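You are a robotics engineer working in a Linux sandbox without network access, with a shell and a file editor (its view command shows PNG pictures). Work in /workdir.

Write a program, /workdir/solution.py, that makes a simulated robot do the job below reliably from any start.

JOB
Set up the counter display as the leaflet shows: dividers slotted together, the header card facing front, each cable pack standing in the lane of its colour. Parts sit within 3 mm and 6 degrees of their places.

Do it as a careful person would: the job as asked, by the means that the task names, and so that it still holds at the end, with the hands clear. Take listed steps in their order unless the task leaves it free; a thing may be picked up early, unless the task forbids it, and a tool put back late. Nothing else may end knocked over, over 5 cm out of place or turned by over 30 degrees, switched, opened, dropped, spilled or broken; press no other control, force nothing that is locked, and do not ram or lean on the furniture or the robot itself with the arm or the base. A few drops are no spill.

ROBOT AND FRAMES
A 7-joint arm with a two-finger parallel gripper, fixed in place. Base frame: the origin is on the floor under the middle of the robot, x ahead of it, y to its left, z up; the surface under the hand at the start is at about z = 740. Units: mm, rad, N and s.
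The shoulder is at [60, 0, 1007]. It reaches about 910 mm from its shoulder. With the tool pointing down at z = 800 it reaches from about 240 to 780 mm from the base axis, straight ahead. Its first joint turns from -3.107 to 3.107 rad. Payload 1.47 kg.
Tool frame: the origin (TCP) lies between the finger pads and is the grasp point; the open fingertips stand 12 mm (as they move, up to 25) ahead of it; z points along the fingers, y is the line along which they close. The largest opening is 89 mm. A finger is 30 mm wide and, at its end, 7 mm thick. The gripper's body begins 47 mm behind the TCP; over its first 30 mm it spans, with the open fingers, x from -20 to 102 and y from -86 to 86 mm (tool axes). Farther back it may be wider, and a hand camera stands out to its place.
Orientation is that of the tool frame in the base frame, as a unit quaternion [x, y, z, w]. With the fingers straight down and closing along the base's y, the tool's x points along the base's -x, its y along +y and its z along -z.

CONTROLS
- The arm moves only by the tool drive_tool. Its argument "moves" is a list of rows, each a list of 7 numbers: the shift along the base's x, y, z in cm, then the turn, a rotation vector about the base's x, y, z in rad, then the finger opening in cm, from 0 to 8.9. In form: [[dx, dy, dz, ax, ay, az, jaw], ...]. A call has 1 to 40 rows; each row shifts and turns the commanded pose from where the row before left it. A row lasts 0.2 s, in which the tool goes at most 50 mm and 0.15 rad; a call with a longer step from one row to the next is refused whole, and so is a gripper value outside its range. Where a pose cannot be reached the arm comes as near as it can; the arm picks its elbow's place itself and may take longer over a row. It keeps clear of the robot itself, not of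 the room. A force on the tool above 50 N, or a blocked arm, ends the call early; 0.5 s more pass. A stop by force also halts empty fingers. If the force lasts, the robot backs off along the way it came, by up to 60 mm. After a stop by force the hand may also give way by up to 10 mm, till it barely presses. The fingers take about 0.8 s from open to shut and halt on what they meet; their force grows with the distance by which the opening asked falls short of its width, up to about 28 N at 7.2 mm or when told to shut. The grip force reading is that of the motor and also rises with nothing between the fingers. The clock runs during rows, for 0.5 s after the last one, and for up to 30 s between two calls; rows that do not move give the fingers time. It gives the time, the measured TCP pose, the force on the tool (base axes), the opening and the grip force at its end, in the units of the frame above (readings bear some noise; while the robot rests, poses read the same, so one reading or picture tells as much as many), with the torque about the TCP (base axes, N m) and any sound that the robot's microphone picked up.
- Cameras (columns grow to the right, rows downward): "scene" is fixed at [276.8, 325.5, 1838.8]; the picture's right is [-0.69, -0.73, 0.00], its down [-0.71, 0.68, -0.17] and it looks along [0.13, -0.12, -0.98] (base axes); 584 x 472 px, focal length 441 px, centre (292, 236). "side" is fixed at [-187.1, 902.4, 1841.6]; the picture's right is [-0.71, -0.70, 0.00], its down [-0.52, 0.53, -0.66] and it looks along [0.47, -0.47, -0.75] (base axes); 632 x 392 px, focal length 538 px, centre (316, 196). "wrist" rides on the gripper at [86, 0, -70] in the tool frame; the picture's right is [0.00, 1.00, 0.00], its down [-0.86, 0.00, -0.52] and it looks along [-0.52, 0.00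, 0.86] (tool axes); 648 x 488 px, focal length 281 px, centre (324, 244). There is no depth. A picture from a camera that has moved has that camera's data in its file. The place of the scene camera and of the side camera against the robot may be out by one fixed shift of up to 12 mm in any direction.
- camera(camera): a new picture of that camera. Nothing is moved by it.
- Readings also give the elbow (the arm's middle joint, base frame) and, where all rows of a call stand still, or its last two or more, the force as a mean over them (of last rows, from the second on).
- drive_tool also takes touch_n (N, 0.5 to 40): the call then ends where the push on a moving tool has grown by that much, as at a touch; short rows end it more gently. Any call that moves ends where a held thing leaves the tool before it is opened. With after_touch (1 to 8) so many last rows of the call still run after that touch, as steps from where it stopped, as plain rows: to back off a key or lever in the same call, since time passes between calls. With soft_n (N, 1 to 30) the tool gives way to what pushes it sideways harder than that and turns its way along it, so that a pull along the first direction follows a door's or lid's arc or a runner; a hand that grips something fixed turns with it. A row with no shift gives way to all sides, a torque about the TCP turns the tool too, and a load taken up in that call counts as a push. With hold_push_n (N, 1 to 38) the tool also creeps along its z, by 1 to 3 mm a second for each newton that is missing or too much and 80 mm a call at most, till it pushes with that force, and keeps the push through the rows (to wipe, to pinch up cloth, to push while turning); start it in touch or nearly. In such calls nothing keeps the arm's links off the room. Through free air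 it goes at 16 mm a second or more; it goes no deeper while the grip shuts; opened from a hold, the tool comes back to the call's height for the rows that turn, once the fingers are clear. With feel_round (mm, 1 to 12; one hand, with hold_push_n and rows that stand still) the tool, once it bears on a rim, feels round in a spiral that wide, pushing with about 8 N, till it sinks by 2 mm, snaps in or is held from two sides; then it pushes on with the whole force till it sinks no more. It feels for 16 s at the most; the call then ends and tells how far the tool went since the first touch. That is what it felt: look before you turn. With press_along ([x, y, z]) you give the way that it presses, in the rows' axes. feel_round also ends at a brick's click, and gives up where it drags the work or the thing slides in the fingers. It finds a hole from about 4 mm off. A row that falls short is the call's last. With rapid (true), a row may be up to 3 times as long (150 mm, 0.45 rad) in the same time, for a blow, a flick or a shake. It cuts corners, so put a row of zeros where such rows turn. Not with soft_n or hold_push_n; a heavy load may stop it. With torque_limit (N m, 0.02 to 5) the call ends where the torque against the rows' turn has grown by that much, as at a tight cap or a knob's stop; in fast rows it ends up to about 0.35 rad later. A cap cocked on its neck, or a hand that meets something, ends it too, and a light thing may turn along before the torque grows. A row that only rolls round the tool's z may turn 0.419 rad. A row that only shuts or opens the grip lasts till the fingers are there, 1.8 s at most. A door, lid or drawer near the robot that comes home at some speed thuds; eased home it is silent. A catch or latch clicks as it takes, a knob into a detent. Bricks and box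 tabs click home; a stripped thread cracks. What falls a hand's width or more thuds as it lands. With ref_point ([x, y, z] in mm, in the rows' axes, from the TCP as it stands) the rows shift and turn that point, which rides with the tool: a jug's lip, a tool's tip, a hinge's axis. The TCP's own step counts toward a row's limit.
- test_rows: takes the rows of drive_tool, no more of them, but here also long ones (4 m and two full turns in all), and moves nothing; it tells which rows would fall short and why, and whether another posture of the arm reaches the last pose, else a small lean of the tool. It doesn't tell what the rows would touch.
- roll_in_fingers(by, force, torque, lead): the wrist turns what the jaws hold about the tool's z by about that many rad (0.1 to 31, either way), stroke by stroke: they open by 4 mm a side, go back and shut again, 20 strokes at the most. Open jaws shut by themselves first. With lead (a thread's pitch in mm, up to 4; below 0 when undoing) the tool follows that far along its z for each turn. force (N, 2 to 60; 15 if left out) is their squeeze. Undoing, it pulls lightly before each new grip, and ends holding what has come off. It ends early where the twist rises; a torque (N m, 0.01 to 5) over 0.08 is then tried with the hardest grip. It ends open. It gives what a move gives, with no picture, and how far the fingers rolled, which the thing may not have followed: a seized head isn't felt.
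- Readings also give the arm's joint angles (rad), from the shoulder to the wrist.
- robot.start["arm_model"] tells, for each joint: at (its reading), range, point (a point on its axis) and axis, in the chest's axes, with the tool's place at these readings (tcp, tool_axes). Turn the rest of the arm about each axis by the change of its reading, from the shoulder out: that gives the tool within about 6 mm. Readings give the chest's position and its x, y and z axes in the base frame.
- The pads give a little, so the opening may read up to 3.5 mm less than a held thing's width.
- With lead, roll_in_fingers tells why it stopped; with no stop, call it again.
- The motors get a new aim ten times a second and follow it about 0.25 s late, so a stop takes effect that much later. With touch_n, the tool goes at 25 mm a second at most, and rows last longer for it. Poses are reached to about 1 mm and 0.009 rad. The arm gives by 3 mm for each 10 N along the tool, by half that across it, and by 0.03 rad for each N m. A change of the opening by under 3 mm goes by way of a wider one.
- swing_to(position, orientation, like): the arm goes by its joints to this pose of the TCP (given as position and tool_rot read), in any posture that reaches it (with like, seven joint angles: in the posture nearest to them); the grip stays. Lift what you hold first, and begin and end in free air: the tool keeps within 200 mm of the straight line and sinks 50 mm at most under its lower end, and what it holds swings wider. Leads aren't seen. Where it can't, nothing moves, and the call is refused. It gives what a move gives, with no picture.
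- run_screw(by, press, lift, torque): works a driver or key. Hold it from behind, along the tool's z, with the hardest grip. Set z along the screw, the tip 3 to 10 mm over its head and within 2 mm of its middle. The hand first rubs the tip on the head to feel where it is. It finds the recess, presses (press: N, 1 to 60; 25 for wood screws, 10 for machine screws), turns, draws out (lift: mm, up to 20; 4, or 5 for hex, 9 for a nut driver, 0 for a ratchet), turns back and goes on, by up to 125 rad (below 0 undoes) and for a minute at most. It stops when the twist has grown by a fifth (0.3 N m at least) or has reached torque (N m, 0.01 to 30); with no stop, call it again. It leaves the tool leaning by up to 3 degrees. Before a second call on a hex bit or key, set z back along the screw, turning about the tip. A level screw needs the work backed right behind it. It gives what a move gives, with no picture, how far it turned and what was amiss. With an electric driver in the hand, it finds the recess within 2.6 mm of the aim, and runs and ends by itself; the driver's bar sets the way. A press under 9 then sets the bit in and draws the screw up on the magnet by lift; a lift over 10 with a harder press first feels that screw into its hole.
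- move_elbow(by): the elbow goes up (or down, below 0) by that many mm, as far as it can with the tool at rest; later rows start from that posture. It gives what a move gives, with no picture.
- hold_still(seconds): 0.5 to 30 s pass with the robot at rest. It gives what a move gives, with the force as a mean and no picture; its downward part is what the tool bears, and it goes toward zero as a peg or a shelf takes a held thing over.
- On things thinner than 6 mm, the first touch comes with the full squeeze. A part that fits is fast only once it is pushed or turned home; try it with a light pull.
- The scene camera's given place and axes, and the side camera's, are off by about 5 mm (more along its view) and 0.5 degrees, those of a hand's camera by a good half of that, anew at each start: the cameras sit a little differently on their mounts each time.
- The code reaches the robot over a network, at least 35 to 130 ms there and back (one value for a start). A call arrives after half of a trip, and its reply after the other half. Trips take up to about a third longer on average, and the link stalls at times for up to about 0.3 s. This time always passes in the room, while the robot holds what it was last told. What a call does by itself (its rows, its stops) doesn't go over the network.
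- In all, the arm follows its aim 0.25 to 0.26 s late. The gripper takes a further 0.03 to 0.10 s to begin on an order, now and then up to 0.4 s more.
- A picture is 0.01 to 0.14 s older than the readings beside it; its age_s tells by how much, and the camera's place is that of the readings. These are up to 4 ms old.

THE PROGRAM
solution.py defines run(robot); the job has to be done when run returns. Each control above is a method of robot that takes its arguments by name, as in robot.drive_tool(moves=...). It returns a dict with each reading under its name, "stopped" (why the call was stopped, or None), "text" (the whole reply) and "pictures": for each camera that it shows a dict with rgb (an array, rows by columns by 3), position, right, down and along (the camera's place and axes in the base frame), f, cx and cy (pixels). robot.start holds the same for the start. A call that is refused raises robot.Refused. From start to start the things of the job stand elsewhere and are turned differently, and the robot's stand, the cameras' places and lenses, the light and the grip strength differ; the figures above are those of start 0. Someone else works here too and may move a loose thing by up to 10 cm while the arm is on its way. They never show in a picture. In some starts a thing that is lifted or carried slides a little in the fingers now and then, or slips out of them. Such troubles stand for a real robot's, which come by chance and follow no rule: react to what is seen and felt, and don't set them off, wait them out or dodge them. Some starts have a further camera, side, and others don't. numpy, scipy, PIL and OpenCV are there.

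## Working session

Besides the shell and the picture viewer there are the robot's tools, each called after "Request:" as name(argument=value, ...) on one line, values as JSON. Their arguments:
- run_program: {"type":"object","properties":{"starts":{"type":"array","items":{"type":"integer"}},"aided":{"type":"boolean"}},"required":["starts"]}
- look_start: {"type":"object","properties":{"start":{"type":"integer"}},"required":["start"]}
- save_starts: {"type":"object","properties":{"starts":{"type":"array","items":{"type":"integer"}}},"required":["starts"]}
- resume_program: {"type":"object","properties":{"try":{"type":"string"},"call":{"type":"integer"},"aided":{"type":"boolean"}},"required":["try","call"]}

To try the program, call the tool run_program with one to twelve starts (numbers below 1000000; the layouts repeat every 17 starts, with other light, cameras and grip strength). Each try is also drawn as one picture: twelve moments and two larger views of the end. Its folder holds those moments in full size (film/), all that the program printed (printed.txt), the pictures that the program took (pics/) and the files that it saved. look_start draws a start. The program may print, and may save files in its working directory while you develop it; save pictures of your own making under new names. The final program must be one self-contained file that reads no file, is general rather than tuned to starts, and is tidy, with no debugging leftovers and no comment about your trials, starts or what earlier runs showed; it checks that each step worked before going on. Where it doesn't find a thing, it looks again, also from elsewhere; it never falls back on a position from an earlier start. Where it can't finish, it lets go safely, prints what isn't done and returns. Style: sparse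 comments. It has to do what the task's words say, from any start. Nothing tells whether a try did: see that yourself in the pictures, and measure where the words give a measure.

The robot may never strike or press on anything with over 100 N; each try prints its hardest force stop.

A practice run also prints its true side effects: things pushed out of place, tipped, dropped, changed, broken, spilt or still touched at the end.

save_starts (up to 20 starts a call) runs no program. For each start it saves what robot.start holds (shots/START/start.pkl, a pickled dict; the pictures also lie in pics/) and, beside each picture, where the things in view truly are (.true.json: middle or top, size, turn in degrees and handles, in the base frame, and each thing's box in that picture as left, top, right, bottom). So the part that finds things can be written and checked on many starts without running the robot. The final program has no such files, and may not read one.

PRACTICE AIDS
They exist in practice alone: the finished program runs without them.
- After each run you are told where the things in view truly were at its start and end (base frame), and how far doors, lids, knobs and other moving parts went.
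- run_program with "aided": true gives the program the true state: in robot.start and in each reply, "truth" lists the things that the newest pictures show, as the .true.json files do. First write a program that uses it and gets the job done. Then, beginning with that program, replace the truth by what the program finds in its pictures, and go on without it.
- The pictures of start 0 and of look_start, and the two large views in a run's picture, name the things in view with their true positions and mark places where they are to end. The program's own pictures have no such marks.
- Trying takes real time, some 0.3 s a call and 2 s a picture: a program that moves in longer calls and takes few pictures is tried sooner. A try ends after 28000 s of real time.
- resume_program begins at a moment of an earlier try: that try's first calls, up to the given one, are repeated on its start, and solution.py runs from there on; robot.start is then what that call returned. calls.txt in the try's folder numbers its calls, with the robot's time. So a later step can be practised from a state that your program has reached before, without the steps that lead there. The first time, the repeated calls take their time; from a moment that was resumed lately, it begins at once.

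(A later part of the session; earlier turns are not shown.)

```bash
cd /workdir && wc -l dev/*.py && cat build.sh && ls runs
```

```text
    25 dev/chk.py
    20 dev/col.py
    33 dev/e2.py
    31 dev/e3.py
    48 dev/e4.py
    25 dev/e5.py
    90 dev/e6.py
   110 dev/e7.py
    25 dev/gm.py
    23 dev/grip.py
    11 dev/held.py
    27 dev/load.py
    77 dev/meas.py
    44 dev/meas2.py
    18 dev/orth.py
   123 dev/p1_base.py
    93 dev/p2_things.py
   324 dev/p3_sight.py
   156 dev/p4_arm.py
   127 dev/p5_plan.py
   234 dev/p6_job.py
    24 dev/replay.py
    11 dev/t1.py
    15 dev/t2.py
    12 dev/t3.py
    17 dev/t4.py
     9 dev/t5.py
    28 dev/t6.py
    35 dev/t7.py
    53 dev/tex.py
    49 dev/xlib.py
    58 dev/z_debug.py
  1975 total
#!/bin/sh
# build.sh [debug]
cd /workdir; cat dev/p[1-9]_*.py > solution.py
[ -n "$1" ] && cat dev/z_debug.py >> solution.py
python -c "import ast;ast.parse(open('solution.py').read())"; wc -l solution.py
002_start9
003_start2
004_start4
005_start4
006_start23
006_start28
007_start17
007_start19
007_start20
007_start22
007_start24
007_start25
007_start26
007_start27
007_start30
007_start33
008_start17
009_start19
010_start34
010_start35
010_start37
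010_start38
010_start39
010_start41
011_start19
012_start23
012_start28
012_start34
012_start37
012_start43
012_start44
012_start46
012_start49
```

```bash
cd /workdir && cat dev/p1_base.py dev/p2_things.py dev/p3_sight.py
```

```text
"""Sets up the counter display: dividers, header card, back row of packs, front row."""
import itertools
from dataclasses import dataclass

import cv2
import numpy as np
from scipy.ndimage import map_coordinates
from scipy.optimize import least_squares, linear_sum_assignment
from scipy.spatial.transform import Rotation

rad = np.radians
TABLE = 740.0
SHOULDER = np.array([60.0, 0.0, 1007.0])
UP = np.array([0.0, 0.0, 1.0])


class Trouble(Exception):
    """A step did not go as planned."""


# Geometry: poses are 4 x 4 matrices, in mm.

def frame(at=(0, 0, 0), turn=(0, 0, 0)):
    T = np.eye(4)
    T[:3, :3] = cv2.Rodrigues(np.array(turn, float))[0]
    T[:3, 3] = at
    return T


def upright(x, y, z, yaw=0.0):
    return frame((x, y, z), (0, 0, yaw))


HALF_TURN = upright(0, 0, 0, np.pi)


def inv(T):
    out = np.eye(4)
    out[:3, :3] = T[:3, :3].T
    out[:3, 3] = -T[:3, 3] @ T[:3, :3]
    return out


def apply(T, points):
    return np.asarray(points, float) @ T[:3, :3].T + T[:3, 3]


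def shifted(T, by):
    return frame(by) @ T


def turn_of(T):
    return Rotation.from_matrix(T[:3, :3]).as_rotvec()


def twist(T):
    return np.concatenate([T[:3, 3], turn_of(T)])


def between(a, b, share):
    return shifted(a, share * (b[:3, 3] - a[:3, 3])) @ frame(turn=share * turn_of(inv(a) @ b))


def wrap(angle, period=2 * np.pi):
    return (angle + period / 2) % period - period / 2


def azimuth(p):
    return np.arctan2(p[1] - SHOULDER[1], p[0] - SHOULDER[0])


def radius(p):
    return np.hypot(p[0] - SHOULDER[0], p[1] - SHOULDER[1])


def polar(r, angle, z):
    return np.array([SHOULDER[0] + r * np.cos(angle), SHOULDER[1] + r * np.sin(angle), z])


def hand(at, heading, tilt=0.0):
    """Tool pose: camera side toward `heading`, fingers swung that way by `tilt`."""
    return upright(*at, heading) @ frame(turn=(0, -tilt, 0)) @ frame(turn=(np.pi, 0, 0))


def heading_of(T):
    return np.arctan2(T[0, 1], -T[1, 1])


def corners(box):
    return np.array(list(itertools.product(*np.transpose(box))))


def edge_points(boxes, spacing):
    """Points along all edges of some boxes, with the edges' directions."""
    points, ways = [], []
    for box in boxes:
        for axis in range(3):
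            length = box[1][axis] - box[0][axis]
            count = max(1, round(length / spacing))
            steps = np.outer((np.arange(count) + 0.5) * length / count, np.eye(3)[axis])
            for corner in corners(box):
                if corner[axis] == box[0][axis] and length > 1:
                    points.append(corner + steps)
                    ways.append(np.tile(np.eye(3)[axis], (count, 1)))
    return np.vstack(points), np.vstack(ways)


def first_hit(boxes, pose, origin, rays):
    """How far along each ray the boxes begin (inf for a miss)."""
    origin = apply(inv(pose), origin)
    rays = (rays @ pose[:3, :3])[..., None, :] + 1e-12
    a, b = (boxes[:, 0] - origin) / rays, (boxes[:, 1] - origin) / rays
    enter, leave = np.minimum(a, b).max(-1), np.maximum(a, b).min(-1)
    return np.where((enter <= leave) & (leave > 0), enter, np.inf).min(-1)


def gap(boxes, pose, points):
    """Least distance from some points to the boxes; below zero inside them."""
    local = apply(inv(pose), points)[:, None]
    out = np.maximum(boxes[:, 0] - local, local - boxes[:, 1])
    return (np.linalg.norm(np.maximum(out, 0), axis=-1) + np.minimum(out.max(-1), 0)).min()


# The things: x runs along each, -y is its front, the origin is the middle of its foot.

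def block(x, y, z):
    return np.transpose([v if np.iterable(v) else (-v, v) for v in (x, y, z)])


@dataclass(eq=False)
class Kind:
    """A shape made of boxes. Its outline is used above `clear_above`, or that of its printed `face` alone."""
    name: str
    boxes: np.ndarray
    size: tuple
    foot: float
    face: np.ndarray = None
    clear_above: float = -1.0

    def __post_init__(self):
        self.boxes = np.array(self.boxes, float)
        self.skin = self.boxes if self.face is None else self.face[None]
        points, ways = edge_points(self.skin, 3.0)
        self.points, self.ways = (part[points[:, 2] > self.clear_above] for part in (points, ways))
        self.hull = np.vstack([edge_points(self.boxes, 6.0)[0], *map(corners, self.boxes)])


def divider(name, length):
    return Kind(name, [block(length / 2, 1.5, (0, 52))], (length, 3, 52), 4, clear_above=10)


STAND = Kind("stand", [block(123.15, 49.65, (0, 4)), block(123.15, (-49.65, -46.3), (0, 44.8)),
                       block((-123.15, -120.2), 49.65, (0, 44.8)), block((120.2, 123.15), 49.65, (0, 44.8)),
                       block(123.15, (38.7, 41.7), (0, 44.8)), block(123.15, (46.8, 49.5), (0, 56.5))],
             (246, 99, 45), 0, clear_above=30)
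LONG, SHORT = divider("long divider", 239), divider("short divider", 83)
CARD = Kind("header card", [block(119.5, 1.5, (0, 175))], (239, 3, 175), 4,
            face=block(118.8, (-1.5, -1.4), (0, 175)))
LABEL = Kind("label", [block(25.5, 0.05, (11.3, 35.3))], (51, 0, 35), 0, face=block(25.5, 0.05, (11.3, 35.3)))
PACK = Kind("cable pack", [block(23.75, 14.75, (0.2, 79.1)), block(19.9, 1.1, (79.1, 101.6))], (48, 30, 102), 0)
HOLDER = Kind("holder", [block(100, 22, (-4, 20))], (200, 44, 24), 4)
RACK = Kind("rack", [block(104, 68, (-4, 20))], (208, 136, 24), 4)
RESTS = {LONG: RACK, CARD: HOLDER}
COLOURS = ("red", "yellow", "blue", "orange")
FLOOR, FRONT, MIDLINE, CARD_SLOT = 4.0, -49.75, -3.85, 44.0
CROSSINGS, LANES, ROWS = (0, -60, 60), (-90, -30, 30, 90), (17.8, -25.5)


@dataclass(eq=False)
class Thing:
    kind: Kind
    paint: str
    pose: np.ndarray
    riders: tuple = ()

    def move(self, pose):
        for rider in self.riders:
            rider.pose = pose @ inv(self.pose) @ rider.pose
        self.pose = pose

    @property
    def middle(self):
        return apply(self.pose, (0, 0, self.kind.size[2] / 2))

    @property
    def front(self):
        """The heading that its front faces."""
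        return np.arctan2(-self.pose[1, 1], -self.pose[0, 1])

    def __str__(self):
        return f"{self.paint} {self.kind.name}" if self.kind is PACK else self.kind.name


OPEN = 88.9


def tip_ahead(opening):
    """How far the fingertips stand ahead of the TCP."""
    return np.sqrt(55.0 ** 2 - (opening / 2 - 9.0) ** 2) - 30.0


def finger_boxes(opening):
    h, tip = opening / 2, tip_ahead(opening)
    right = np.array([block(15, (h, h + 7), (tip - 36, tip)), block(9, (h, h + 13), (tip - 40, tip - 9)),
                      block(13, (h + 3, h + 20), (tip - 54, tip - 38)),
                      block(13, (0.7 * h + 5, h + 32), (tip - 64, tip - 50)),
                      block(13, (0.4 * h + 5, h + 48), (-75, tip - 62))])
    return np.vstack([right, np.sort(right * (1, -1, 1), axis=1)])


def hand_boxes(opening):
    body = [block((-20, 45), 52, (-150, -47)), block((-50, 0), 40, (-120, -78)),
            block((40, 105), 25, (-100, -53)), block(45, 45, (-250, -150))]
    return np.vstack([finger_boxes(opening), body])


# Sight: colour masks find a thing, then its model's outline is fitted to the picture.

TABLE_COLOUR = np.array([120.0, 114.0, 95.0])
HUES = {"red": (-16, 9), "orange": (11, 31), "yellow": (40, 60), "green": (64, 105), "blue": (200, 240)}
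CONTRASTS = {"dark": (-0.5, -0.5, 0.87), "white": (0, 0, 0.6), "green": (-0.5, 1, -0.57), "red": (0.6, -0.63, 0),
             "orange": (0.6, -0.2, -0.52), "yellow": (0.35, 0.35, -0.86), "blue": (-0.55, 0, 0.7)}


class Lens:
    """The wrist camera's place on the hand, as given and as measured, and its colour cast."""

    def __init__(self, picture, tool):
        axes = np.transpose([picture[name] for name in ("right", "down", "along")])
        self.given = inv(tool) @ frame(picture["position"], Rotation.from_matrix(axes).as_rotvec())
        self.mount = self.given
        self.balance = np.ones(3)

    def aimed(self, target, heading, tilt, distance):
        """The tool pose that looks at a point."""
        T = hand((0, 0, 0), heading, tilt)
        return shifted(T, target - apply(T @ self.mount, (0, 0, distance)))

    def set_balance(self, views):
        grid = np.array([polar(r, a, TABLE) for r in range(380, 700, 15) for a in np.arange(-0.3, 1.2, 0.03)])
        seen = []
        for view in views:
            uv = view.pixels(grid)
            uv = uv[view.read(view.free, uv)].round().astype(int)
            seen.append(view.raw[uv[:, 1], uv[:, 0]])
        self.balance = TABLE_COLOUR / np.median(np.vstack(seen), axis=0)


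class View:
    """A wrist picture with the tool pose at which it was taken."""

    def __init__(self, picture, tool, opening, lens):
        self.raw, self.tool, self.opening, self.lens = picture["rgb"], tool, opening, lens
        self.f, self.centre = picture["f"], np.array([picture["cx"], picture["cy"]]) - 0.5
        self.refresh()

    def refresh(self):
        """Marks the pixels that the hand does not cover."""
        free = np.ones(self.raw.shape[:2], np.uint8)
        for box in finger_boxes(self.opening):
            hull = cv2.convexHull(self.pixels(corners(box), self.lens.mount).round().astype(np.int32))
            cv2.fillConvexPoly(free, hull, 0)
        if self.opening > 8:
            free = cv2.erode(free, np.ones((1, 19 if self.opening > 70 else 7), np.uint8))
        free[:2] = free[int(self.pixels((0, 0, -36), self.lens.mount)[1]):] = free[:, :2] = free[:, -2:] = 0
        self.free, self.masks = free > 0, {}

    @property
    def camera(self):
        return self.tool @ self.lens.mount

    def pixels(self, points, camera=None):
        local = apply(inv(self.camera if camera is None else camera), points)
        return self.f * local[..., :2] / np.maximum(local[..., 2:], 1.0) + self.centre

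    def rays(self, uv):
        """Directions whose unit is the depth along the camera's axis."""
        flat = (uv - self.centre) / self.f
        return np.concatenate([flat, np.ones_like(flat[..., :1])], -1) @ self.camera[:3, :3].T

    @staticmethod
    def read(image, uv):
        return map_coordinates(image, [uv[..., 1], uv[..., 0]], order=int(image.dtype != bool))

    def contrast(self, paint):
        return (self.raw @ (self.lens.balance * CONTRASTS[paint])).astype(np.float32)

    def mask(self, paint):
        if paint not in self.masks:
            rgb = cv2.GaussianBlur((self.raw * self.lens.balance).astype(np.float32), (0, 0), 0.6)
            hue, saturation, value = cv2.split(cv2.cvtColor(rgb, cv2.COLOR_RGB2HSV))
            warmth = -rgb @ np.array(CONTRASTS["dark"], np.float32)
            if paint == "dark":
                mask = (warmth < 0.08 * value + 3) & (saturation * value < 0.3 * value + 8) & (value < 175)
            elif paint == "white":
                mask = (warmth < 0.21 * value) & (saturation < 0.2) & (value > np.where(warmth > 0.05 * value, 85, 165))
            elif paint == "wood":
                mask = (hue > 27) & (hue < 41.5) & (saturation > 0.24) & (saturation < 0.45)
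            else:
                low, high = HUES[paint]
                mask = ((hue - low) % 360 < high - low) & (saturation > (0.3 if paint == "blue" else 0.4)) & (value > 25)
            self.masks[paint] = mask
        return self.masks[paint]


@dataclass
class Edges:
    """Model points matched to pixels, their edges' directions, and those of all points tried."""
    points: np.ndarray
    uv: np.ndarray
    normal: np.ndarray
    ways: np.ndarray
    tried: np.ndarray


def outline(view, thing, pose, others, reach):
    """Which model points lie on a thing's visible outline, with their pixels and outward normals."""
    kind, eye = thing.kind, view.camera[:3, 3]
    world = apply(pose, kind.points)
    uv = view.pixels(world)
    along = view.pixels(apply(pose, kind.points + kind.ways)) - uv
    scale = np.linalg.norm(along, axis=1, keepdims=True) + 1e-9
    normal = along[:, ::-1] * (1, -1) / scale
    ahead, behind = (np.isfinite(first_hit(kind.skin, pose, eye, view.rays(uv + side * normal)))
                     for side in (0.25, -0.25))
    normal[ahead] *= -1
    keep = (ahead != behind) & (scale[:, 0] > 0.15) & (kind.face is None or apply(inv(pose), eye)[1] < -25)
    probes = uv[:, None] + normal[:, None] * np.array([-2.0, 0.0, 2.0, reach / 2 + 1])[:, None]
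    keep &= view.read(view.free, probes).all(1)
    keep = np.flatnonzero(keep)
    depth = apply(inv(view.camera), world)[:, 2:]
    for other in others:
        if other is not thing and len(keep) and (kind, other.kind) != (LABEL, STAND):
            hit = first_hit(other.kind.boxes, other.pose, eye, view.rays(probes[keep]))
            hidden = hit < (np.inf if other.paint == thing.paint else depth[keep])
            keep = keep[~hidden.any(1)]
    return keep, uv[keep], normal[keep]


def match(view, thing, pose, others, reach):
    """Where the picture's edges lie beside the outline."""
    tried, uv, normal = outline(view, thing, pose, others, reach)
    steps = np.arange(-reach - 2.5, reach + 2.6, 0.5)
    line = uv[:, None] + normal[:, None] * steps[:, None]
    image, tangent = view.contrast(thing.paint), normal[:, None, ::-1] * (1, -1)
    profile = np.mean([view.read(image, line + side * tangent) for side in (-1, 0, 1)], axis=0)
    fall = profile[:, 2:-6] - profile[:, 6:-2]
    inside, free = view.read(view.mask(thing.paint), line), view.read(view.free, line)
    valid = (inside[:, :-8] | inside[:, 2:-6]) & free[:, :-8] & free[:, 8:]
    if thing.paint != "white":
        valid &= ~inside[:, 8:]
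    steps = steps[4:-4]
    peak = (fall[:, 1:-1] >= fall[:, :-2]) & (fall[:, 1:-1] > fall[:, 2:]) & valid[:, 1:-1]
    score = np.where(peak, fall[:, 1:-1] * np.exp(-(steps[1:-1] / reach) ** 2), 0)
    best, rows = score.argmax(1) + 1, np.arange(len(uv))
    a, b, c = (fall[rows, best + k] for k in (-1, 0, 1))
    found = (score[rows, best - 1] > 0) & (b > 6)
    offset = steps[best] + 0.25 * (a - c) / np.minimum(a - 2 * b + c, -1e-6)
    return Edges(thing.kind.points[tried[found]], (uv + offset[:, None] * normal)[found], normal[found],
                 thing.kind.ways[tried[found]], thing.kind.ways[tried])


def match_all(view, thing, pose, others, reach):
    """The same for a thing together with the labels and dividers that ride on it."""
    parts = []
    for member in (thing, *(rider for rider in thing.riders if rider.kind in (LABEL, LONG, SHORT))):
        offset = inv(thing.pose) @ member.pose
        edges = match(view, member, pose @ offset, others, reach)
        turn = np.abs(offset[:3, :3]).round().T
        parts.append((apply(offset, edges.points), edges.uv, edges.normal, edges.ways @ turn, edges.tried @ turn))
    return Edges(*map(np.concatenate, zip(*parts)))


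def misfit(view, edges, pose, camera=None):
    return ((view.pixels(apply(pose, edges.points), camera) - edges.uv) * edges.normal).sum(1)


def solve(errors, x, scale):
    """Robust least squares on outline errors; the unknowns are in units of their expected size."""
    for _ in range(4):
        parts = errors(x)
        now = np.concatenate(parts)
        trust = np.concatenate([np.full(len(part), min(1.0, 60 / (len(part) + 1))) for part in parts])
        weight = trust / (scale ** 2 + now ** 2)
        slopes = np.array([(np.concatenate(errors(x + 1e-3 * unit)) - now) / 1e-3 for unit in np.eye(len(x))])
        x = x - np.linalg.solve((slopes * weight) @ slopes.T + np.eye(len(x)), slopes @ (weight * now) + x)
    return x


def fit(views, thing, others, slack, reaches=(8, 4, 2, 2)):
    """A thing's pose from its outline, and the share of the outline that agrees.

    `slack` is how far each of its three shifts and turns may be from the pose it has.
    """
    pivot = frame((0, 0, thing.kind.size[2] / 2))

    def posed(x):
        return thing.pose @ pivot @ frame(*(x * slack).reshape(2, 3)) @ inv(pivot)

    def errors(x):
        pose = posed(x)
        return [misfit(view, edges, pose) for view, edges in zip(views, found)]

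    x, slack = np.zeros(6), np.array(slack, float)
    for reach in reaches:
        found = [match_all(view, thing, posed(x), others, reach) for view in views]
        x = solve(errors, x, reach / 4)
    agree = sum(edges.ways[np.abs(error) < 1.2].sum(0) for edges, error in zip(found, errors(x)))
    tried = sum(edges.tried.sum(0) for edges in found)
    each_way = [3 * a / b for a, b in zip(agree[:2], tried[:2]) if b >= 25 and thing.kind is STAND]
    return posed(x), min([agree.sum() / max(tried.sum(), 20), *each_way])


def fit_from(views, thing, others, slack, starts):
    """The best of the fits that begin at several poses."""
    others = [other for other in others if other is not thing]
    fits = [fit(views, Thing(thing.kind, thing.paint, pose), others, slack) for pose in starts]
    return max(fits, key=lambda result: result[1])


def calibrate(lens, views, stand):
    """Finds the camera's true place on the hand from views of the stand at several headings."""
    slack = np.concatenate([[5, 5, 0.7, 0.002, 0.002, 0.05], [3] * 3 + [0.006] * 3,
                            ([0.5] * 3 + [0.001] * 3) * len(views)])
    start = stand.pose

    def frames(x):
        return [frame(*part) for part in (x * slack).reshape(-1, 2, 3)]

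    def errors(x):
        moved, mount, *noise = frames(x)
        return [misfit(view, edges, start @ moved, view.tool @ off @ lens.given @ mount)
                for view, edges, off in zip(views, found, noise)]

    x = np.zeros(len(slack))
    for reach in (12, 6, 3, 2):
        found = [match_all(view, stand, stand.pose, [], reach) for view in views]
        x = solve(errors, x, reach / 4)
        moved, mount = frames(x)[:2]
        stand.move(start @ moved)
        lens.mount = lens.given @ mount
        for view in views:
            view.refresh()


CELL = 2.5
MAP = np.array([[CELL, 0, -500], [0, CELL, -900], [0, 0, 1]])
MAP_SIZE = (600, 760)
LEVELS = {STAND: (4, 40), LONG: (32, 42, 53), SHORT: (32, 42, 53), CARD: (40, 70, 95, 173), PACK: (12, 45, 78)}


def footprints(views, kind, paint):
    """Map of the table: how surely something of this paint and height stands on each cell."""
    votes, total = np.zeros((2, *MAP_SIZE[::-1]), np.float32)
    for view in views:
        K = np.array([[view.f, 0, view.centre[0]], [0, view.f, view.centre[1]], [0, 0, 1]])
        eye = inv(view.camera)[:3]
        hiding = [view.mask(colour) for colour in HUES if colour != paint]
        known = (view.free & ~np.any(hiding, axis=0)).astype(np.float32)
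        layers = np.dstack([view.mask(paint) * known + 1 - known, known, np.ones_like(known)])
        warped = []
        for level in LEVELS[kind]:
            plane = np.column_stack([eye[:, 0], eye[:, 1], eye[:, 2] * (TABLE + level) + eye[:, 3]])
            warped.append(cv2.warpPerspective(layers, K @ plane @ MAP, MAP_SIZE,
                                              flags=cv2.INTER_LINEAR | cv2.WARP_INVERSE_MAP))
        weight = np.mean(warped, axis=0)[..., 1] * np.min(warped, axis=0)[..., 2]
        if kind is CARD:
            votes, total = np.maximum(votes, np.min(warped, axis=0)[..., 0] * weight), np.float32(1)
        else:
            votes, total = votes + np.min(warped, axis=0)[..., 0] * weight, total + weight
    return votes / np.maximum(total, 0.9)


def sightings(views, kind, paint, others, count):
    """Likely poses of upright things of one kind within the arm's reach, with their scores, best first."""
    ground = footprints(views, kind, paint)
    cells = np.dstack(np.meshgrid(*(np.arange(n) * CELL + MAP[k, 2] for k, n in enumerate(MAP_SIZE)), 0.0))
    length, width = kind.size[0] / 2, max(kind.size[1] / 2, 2.5)
    span = np.arange(-int((length + width + 14) / CELL), int((length + width + 14) / CELL) + 1) * CELL
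    u, v = np.meshgrid(span, span)
    best, yaws = np.full((2, *ground.shape), -1, np.float32)
    for yaw in np.arange(0, np.pi, min(0.2, max(5, width / 4) / length)):
        a, b = np.abs(u * np.cos(yaw) + v * np.sin(yaw)) - length, np.abs(v * np.cos(yaw) - u * np.sin(yaw)) - width
        core, sides, ends = (a < 0) & (b < 0), (a < 0) & (b > 4) & (b < 12), (b < 0) & (a > 3) & (a < 14)
        kernel = core / core.sum() - 0.6 * sides / sides.sum() - 0.4 * ends / ends.sum()
        score = cv2.filter2D(ground, -1, kernel.astype(np.float32))
        yaws[score > best] = yaw
        best = np.maximum(best, score)

    def rule_out(pose, size, along, across):
        local = np.abs(apply(inv(pose), cells))
        best[(local[..., 0] < size[0] / 2 + along) & (local[..., 1] < size[1] / 2 + across)] = -1

    best[np.abs(radius(cells.T).T - 530) > 370] = -1
    for other in others:
        rule_out(other.pose, other.kind.size, 10, 10)
    found = []
    while len(found) < count and best.max() > 0.12:
        at = np.unravel_index(best.argmax(), best.shape)
        found.append((float(best[at]), upright(*cells[at][:2], TABLE + kind.foot, yaws[at])))
        rule_out(found[-1][1], kind.size, 0.6 * length, 0.6 * width + 12)
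    return found


ON_TABLE = (6, 6, 0, 0, 0, 0.1)


def on_wood(views, pose, length):
    """How much wood shows on both sides of a plate's foot."""
    beside = apply(pose, [(x, y, 20) for x in np.linspace(-0.4, 0.4, 9) * length for y in (-12, 12)])
    seen = [(view.read(view.mask("wood"), uv).sum(), view.read(view.free, uv).sum())
            for view in views for uv in [view.pixels(beside)]]
    wood, total = np.sum(seen, axis=0)
    return wood / max(total, 10)


def search(views, kind, paint, others, count=5):
    """The things of one kind that some views show apart from the others, with scores, surest first."""
    found = []
    for score, pose in sightings(views, kind, paint, others, count):
        starts = [pose, pose @ HALF_TURN] if kind is CARD else [pose]
        pose, share = fit_from(views, Thing(kind, paint, pose), others, ON_TABLE, starts)
        if kind.foot:
            score *= min(1.0, 5 * on_wood(views, pose, kind.size[0]))
        found.append((score if kind is STAND else score * share, Thing(kind, paint, pose)))
    return sorted(found, key=lambda item: -item[0])


def read_labels(views, pose):
    """The colours of the four labels on a stand's front wall, and how clear the faintest is."""
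    patch = np.array([(x, FRONT, z) for x in range(-20, 21, 4) for z in range(14, 34, 4)])
    shares = np.zeros((len(LANES), len(COLOURS)))
    for view in views:
        if apply(inv(pose), view.camera[:3, 3])[1] < -80:
            uv = view.pixels(apply(pose, patch + np.outer(LANES, (1, 0, 0))[:, None]))
            shares += np.transpose([view.read(view.mask(colour) & view.free, uv).mean(1) for colour in COLOURS])
    lanes, colours = linear_sum_assignment(-shares)
    return [COLOURS[k] for k in colours], shares[lanes, colours].min()
```

```bash
cd /workdir && cat dev/p4_arm.py dev/p5_plan.py
```

```text
# Motion: swings by the joints at a safe height, straight lines below it.

CRUISE = 1075.0


def stretch(T):
    """Shoulder-to-wrist distance that a tool pose needs; the arm has 648 mm."""
    r = apply(T, (0, 0, -247)) - SHOULDER
    along = r @ T[:3, 2]
    return np.hypot(along, np.linalg.norm(r - along * T[:3, 2]) - 76)


def outward(T):
    angle = azimuth(T[:3, 3])
    return np.array([np.cos(angle), np.sin(angle), 0])


def cramp(T):
    """How far the wrist is inside the circle where the elbow swings out behind the robot."""
    return max(290 - radius(apply(T, (0, 0, -247))), 0)


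def within_reach(T):
    while stretch(T) > 625 and radius(T[:3, 3]) > 300:
        T = shifted(T, -5 * outward(T))
    return shifted(T, cramp(T) * outward(T))


def way_up(T):
    """Poses from T to the safe height: straight up as far as the arm easily goes, then aslant."""
    while T[2, 3] < CRUISE - min(2 * cramp(T), 90) and stretch(shifted(T, 5 * UP)) < 643:
        T = shifted(T, 5 * UP)
    return [T, within_reach(shifted(T, max(CRUISE - T[2, 3], 0) * UP))]


class Chain:
    """The arm's kinematics, to choose postures with the elbow up and the joints off their ends."""

    def __init__(self, start, tool):
        model, chest = start["arm_model"], np.eye(4)
        chest[:3] = np.transpose([*start["chest axes"], start["chest position"]])
        self.tool, self.at, self.range = tool, np.array(model["at"]), np.transpose(model["range"])
        self.points, self.axes = apply(chest, model["point"]), np.array(model["axis"]) @ chest[:3, :3].T

    def forward(self, joints):
        T = np.eye(4)
        for point, axis, angle in zip(self.points, self.axes, joints - self.at):
            T = T @ frame(point, axis * angle) @ frame(-point)
        return T @ self.tool

    def posture(self, goal):
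        def errors(q):
            strain = np.maximum(np.abs(q - self.range.mean(0)) - np.ptp(self.range, axis=0) / 2 + 0.4, 0)
            return np.concatenate([twist(inv(goal) @ self.forward(q)) * (1, 1, 1, 300, 300, 300),
                                   (q[2], 0.3 * q[4]), 6 * strain])
        angle = azimuth(apply(goal, (0, 0, -200)))
        guess = (angle, 0.1, 0, 1.7, 0, 1.3, wrap(angle - heading_of(goal)))
        return least_squares(errors, guess, ftol=1e-4, max_nfev=60).x


class Arm:
    """`pose` is where the tool is, `aim` where it was last sent."""

    def __init__(self, robot):
        self.robot = robot
        self.take(robot.start)
        self.chain = Chain(robot.start, self.pose)
        self.aim, self.jaw = self.pose, OPEN

    def take(self, reply):
        self.pose = frame(reply["position"], Rotation.from_quat(reply["tool_rot"]).as_rotvec())
        self.force, self.torque = np.array(reply["contact_force"]), np.array(reply["wrist_torque"])
        self.opening, self.joints = reply["grip_width"], np.array(reply["joint angles"])
        self.stopped = reply["stopped"]
        return not self.stopped

    def line(self, *goals, step=35.0, **options):
        """Straight moves through some poses; tells whether they ran to their end."""
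        poses = [self.aim]
        for goal in goals:
            start, move = poses[-1], twist(inv(poses[-1]) @ goal)
            count = int(np.ceil(max(np.linalg.norm(move[:3]) / step, np.linalg.norm(move[3:]) / 0.1) - 1e-6))
            poses += [between(start, goal, (k + 1) / count) for k in range(count)]
        rows = [[*map(float, (b - a)[:3, 3] / 10), *map(float, turn_of(b @ inv(a))), self.jaw / 10]
                for a, b in zip(poses, poses[1:])]
        self.aim = poses[-1]
        for first in range(0, len(rows), 40):
            if not self.take(self.robot.drive_tool(moves=rows[first:first + 40], **options)):
                self.aim = self.pose
                return False
        if np.linalg.norm((self.pose - self.aim)[:3, 3]) > 8:
            self.aim = self.pose
            return False
        return True

    def glide(self, *goals, step=35.0):
        """Straight moves through free air."""
        if not self.line(*goals, step=step):
            raise Trouble(f"the arm did not get there ({self.stopped or 'out of reach'})")

    def swing(self, goal):
        start, end = self.joints, self.chain.posture(goal)
        count = int(np.abs((end - start) * (1, 1, 0.7, 1, 0.5, 1, 0.2)).max() // 1.3) + 1
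        for k in range(1, count + 1):
            joints = start + (end - start) * k / count
            pose = goal if k == count else self.chain.forward(joints)
            pose = shifted(pose, max(min(goal[2, 3], self.pose[2, 3]) - pose[2, 3], 0) * UP)
            try:
                went = self.take(self.robot.swing_to(
                    position=pose[:3, 3].tolist(), orientation=Rotation.from_matrix(pose[:3, :3]).as_quat().tolist(),
                    like=np.clip(joints, *self.chain.range).tolist()))
            except self.robot.Refused:
                went = self.line(pose)
            self.aim = pose if went else self.pose
            if not went:
                raise Trouble(f"the arm did not get there ({self.stopped or 'out of reach'})")

    def rise(self):
        if self.aim[2, 3] < CRUISE - 6:
            self.glide(*way_up(self.aim))

    def go(self, goal):
        """To any pose, by way of the safe height."""
        self.rise()
        above, gate = way_up(goal)
        self.swing(gate)
        self.glide(above, goal)

    def nudge(self, goal, gain, **options):
        """Moves by what the readings lack to a goal: fully in height, by a share otherwise."""
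        turned = frame(turn=gain * turn_of(goal @ inv(self.pose))) @ self.aim
        turned[:3, 3] = self.aim[:3, 3] + (goal - self.pose)[:3, 3] * (gain, gain, 1)
        return self.line(turned, **options)

    def trim(self, goal, points, within):
        """Nudges the tool till these points of it are where they would be at the goal."""
        for _ in range(5):
            if np.abs(apply(self.pose, points) - apply(goal, points))[:, :2].max() < within:
                break
            if not self.nudge(goal, 0.8, step=3, touch_n=4):
                break

    def feel_down(self, goal, stride, force, torque):
        """Comes straight down to a pose in short moves; tells whether nothing bore on the tool."""
        rest = self.force, self.torque
        for height in np.arange((self.pose - goal)[2, 3] - stride, -stride, -stride):
            went = self.nudge(shifted(goal, max(height, 0) * UP), 0.5, step=1.5, touch_n=12 if stride < 4 else force)
            if not went or (self.force - rest[0])[2] > force or np.linalg.norm(self.torque - rest[1]) > torque:
                return False
        return True

    def grip(self, opening):
        self.jaw = float(opening)
        self.take(self.robot.drive_tool(moves=[[0, 0, 0, 0, 0, 0, self.jaw / 10]]))


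# Planning: which part to take, how to hold it and which way round to set it down.

@dataclass(eq=False)
class Place:
    """Where a part belongs, in the stand's frame."""
    name: str
    kind: Kind
    paint: str
    seat: np.ndarray
    part: Thing = None
    filled: bool = False

    def seats(self):
        return [self.seat] if self.kind is CARD else [self.seat, self.seat @ HALF_TURN]

    def miss(self, stand, pose):
        """How far the middle of a part is from its place (mm), and how far it is turned (rad)."""
        pivot = frame((0, 0, self.kind.size[2] / 2))
        errors = [twist(inv(stand.pose @ seat @ pivot) @ pose @ pivot) for seat in self.seats()]
        return min((np.linalg.norm(e.reshape(2, 3), axis=1) for e in errors), key=lambda miss: miss[1])


@dataclass(eq=False)
class Grip:
    """A way to hold a part: the tool's pose in its frame and the opening to come in with."""
    tool: np.ndarray
    jaw: float
    cost: float
    balanced: bool = True


@dataclass(eq=False)
class Plan:
    place: Place
    part: Thing
    grip: Grip
    seat: np.ndarray


def plate_grip(kind, tilt):
    """Tool pose on a plate's top edge, with the pads' hold above its middle so that it hangs level."""
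    pad = np.array([(x, 0, -z) for x in range(-14, 15, 2) for z in range(1, 36, 2)])
    depth = {LONG: 23, SHORT: 19, CARD: 30}[kind]
    T = hand((0, 0, 0), 0, tilt)
    if kind is not CARD:
        depth = min(depth * np.cos(tilt) ** 0.5, 28 - 15 * np.sin(tilt))
    touching = apply(T, pad)
    off = touching[touching[:, 2] < depth, 0].mean()
    return shifted(T, (-off, 0, kind.size[2] - depth)) @ frame((0, 0, -tip_ahead(3)))


def grips(kind):
    if kind is PACK:
        ways = [Grip(hand((0, 0, 82 + 15 * abs(np.sin(tilt))), -np.pi / 2, tilt) @ frame((0, 0, -tip_ahead(40))),
                     jaw, 12 * abs(tilt - rad(-11)) + (52 - jaw) / 3)
                for tilt in rad([-11, 0, -20, 12, 24]) for jaw in (52, 46)]
    else:
        best = rad(20 if kind is LONG else 10)
        ways = [Grip(plate_grip(kind, tilt), 16, 10 * abs(tilt - best)) for tilt in rad(np.arange(10, 66, 5))]
    if kind is SHORT:
        ways += [Grip(shifted(way.tool, (-off, 0, 0)), 16, way.cost + off * 0.6, False)
                 for way in ways for off in (19, 27)]
    return ways + [Grip(HALF_TURN @ way.tool, way.jaw, way.cost, way.balanced) for way in ways]


def release_height(kind, grip):
    """A short divider is let go early, before the fingers meet the long one."""
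    if kind is not SHORT:
        return 0.0
    points = apply(grip.tool, edge_points(finger_boxes(3)[:1], 1.0)[0])
    return max(kind.size[2] + 2 - points[np.abs(points[:, 0]) < 3.5, 2].min(initial=np.inf), 0)


def crowding(tool, opening, things, heights=(0, 10, 25, 45, 70)):
    """A cost for small gaps between the hand and some things as it comes down to a pose; inf if it hits."""
    boxes = hand_boxes(opening)
    rooms = [apply(tool, np.vstack([*map(corners, boxes)]))[:, 2].min() - TABLE]
    for thing in things:
        points = apply(thing.pose, thing.kind.hull)
        local = np.vstack([apply(inv(shifted(tool, height * UP)), points) for height in heights])
        local = local[(np.abs(local[:, :2]) < 125).all(1) & (local[:, 2] < 45)]
        if len(local):
            rooms.append(gap(boxes, np.eye(4), local))
    return np.inf if min(rooms) < -1 else 0.15 * (np.maximum(8 - np.array(rooms), 0) ** 2).sum()


def awkwardness(tool):
    """A cost for poses near the end of the arm's reach or leaning away from it; inf if beyond."""
    reach = max(stretch(tool), stretch(shifted(tool, 60 * UP)))
    lean = max(-tool[:3, 2] @ outward(tool), 0)
    roll = abs(wrap(azimuth(tool[:3, 3]) - heading_of(tool)))
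    return np.inf if reach > 641 else max(reach - 615, 0) / 12 + 6 * lean + 0.3 * roll


def choose(places, parts, stand, things):
    """The best way to bring one of the parts to one of the places."""
    best, least = None, np.inf
    for part in parts:
        others = [t for t in things if t is not part]
        for grip in grips(part.kind):
            cost = grip.cost + awkwardness(part.pose @ grip.tool)
            if cost < least:
                cost += crowding(part.pose @ grip.tool, grip.jaw, others)
            for place, seat in ((p, seat) for p in places if p.paint == part.paint for seat in p.seats()):
                tool = shifted(stand.pose @ seat @ grip.tool, release_height(part.kind, grip) * UP)
                total = cost + awkwardness(tool)
                if total < least:
                    total += crowding(tool, 46 if part.kind is PACK else 10, others)
                if total < least:
                    best, least = Plan(place, part, grip, seat), total
    if best is None:
        raise Trouble(f"the hand has no room for the {parts[0]}")
    return best


def steps(lanes):
    """The leaflet's steps, each a list of places."""
    rows = [[Place(f"{colour} pack, {row} row", PACK, colour, upright(x, y, FLOOR)) for x, colour in zip(LANES, lanes)]
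            for row, y in zip(("back", "front"), ROWS)]
    return [[Place("long divider", LONG, "white", upright(0, MIDLINE, FLOOR))],
            [Place(f"short divider at {x} mm", SHORT, "white", upright(x, MIDLINE, FLOOR, np.pi / 2))
             for x in CROSSINGS],
            [Place("header card", CARD, "green", upright(0, CARD_SLOT, FLOOR))], *rows]
```

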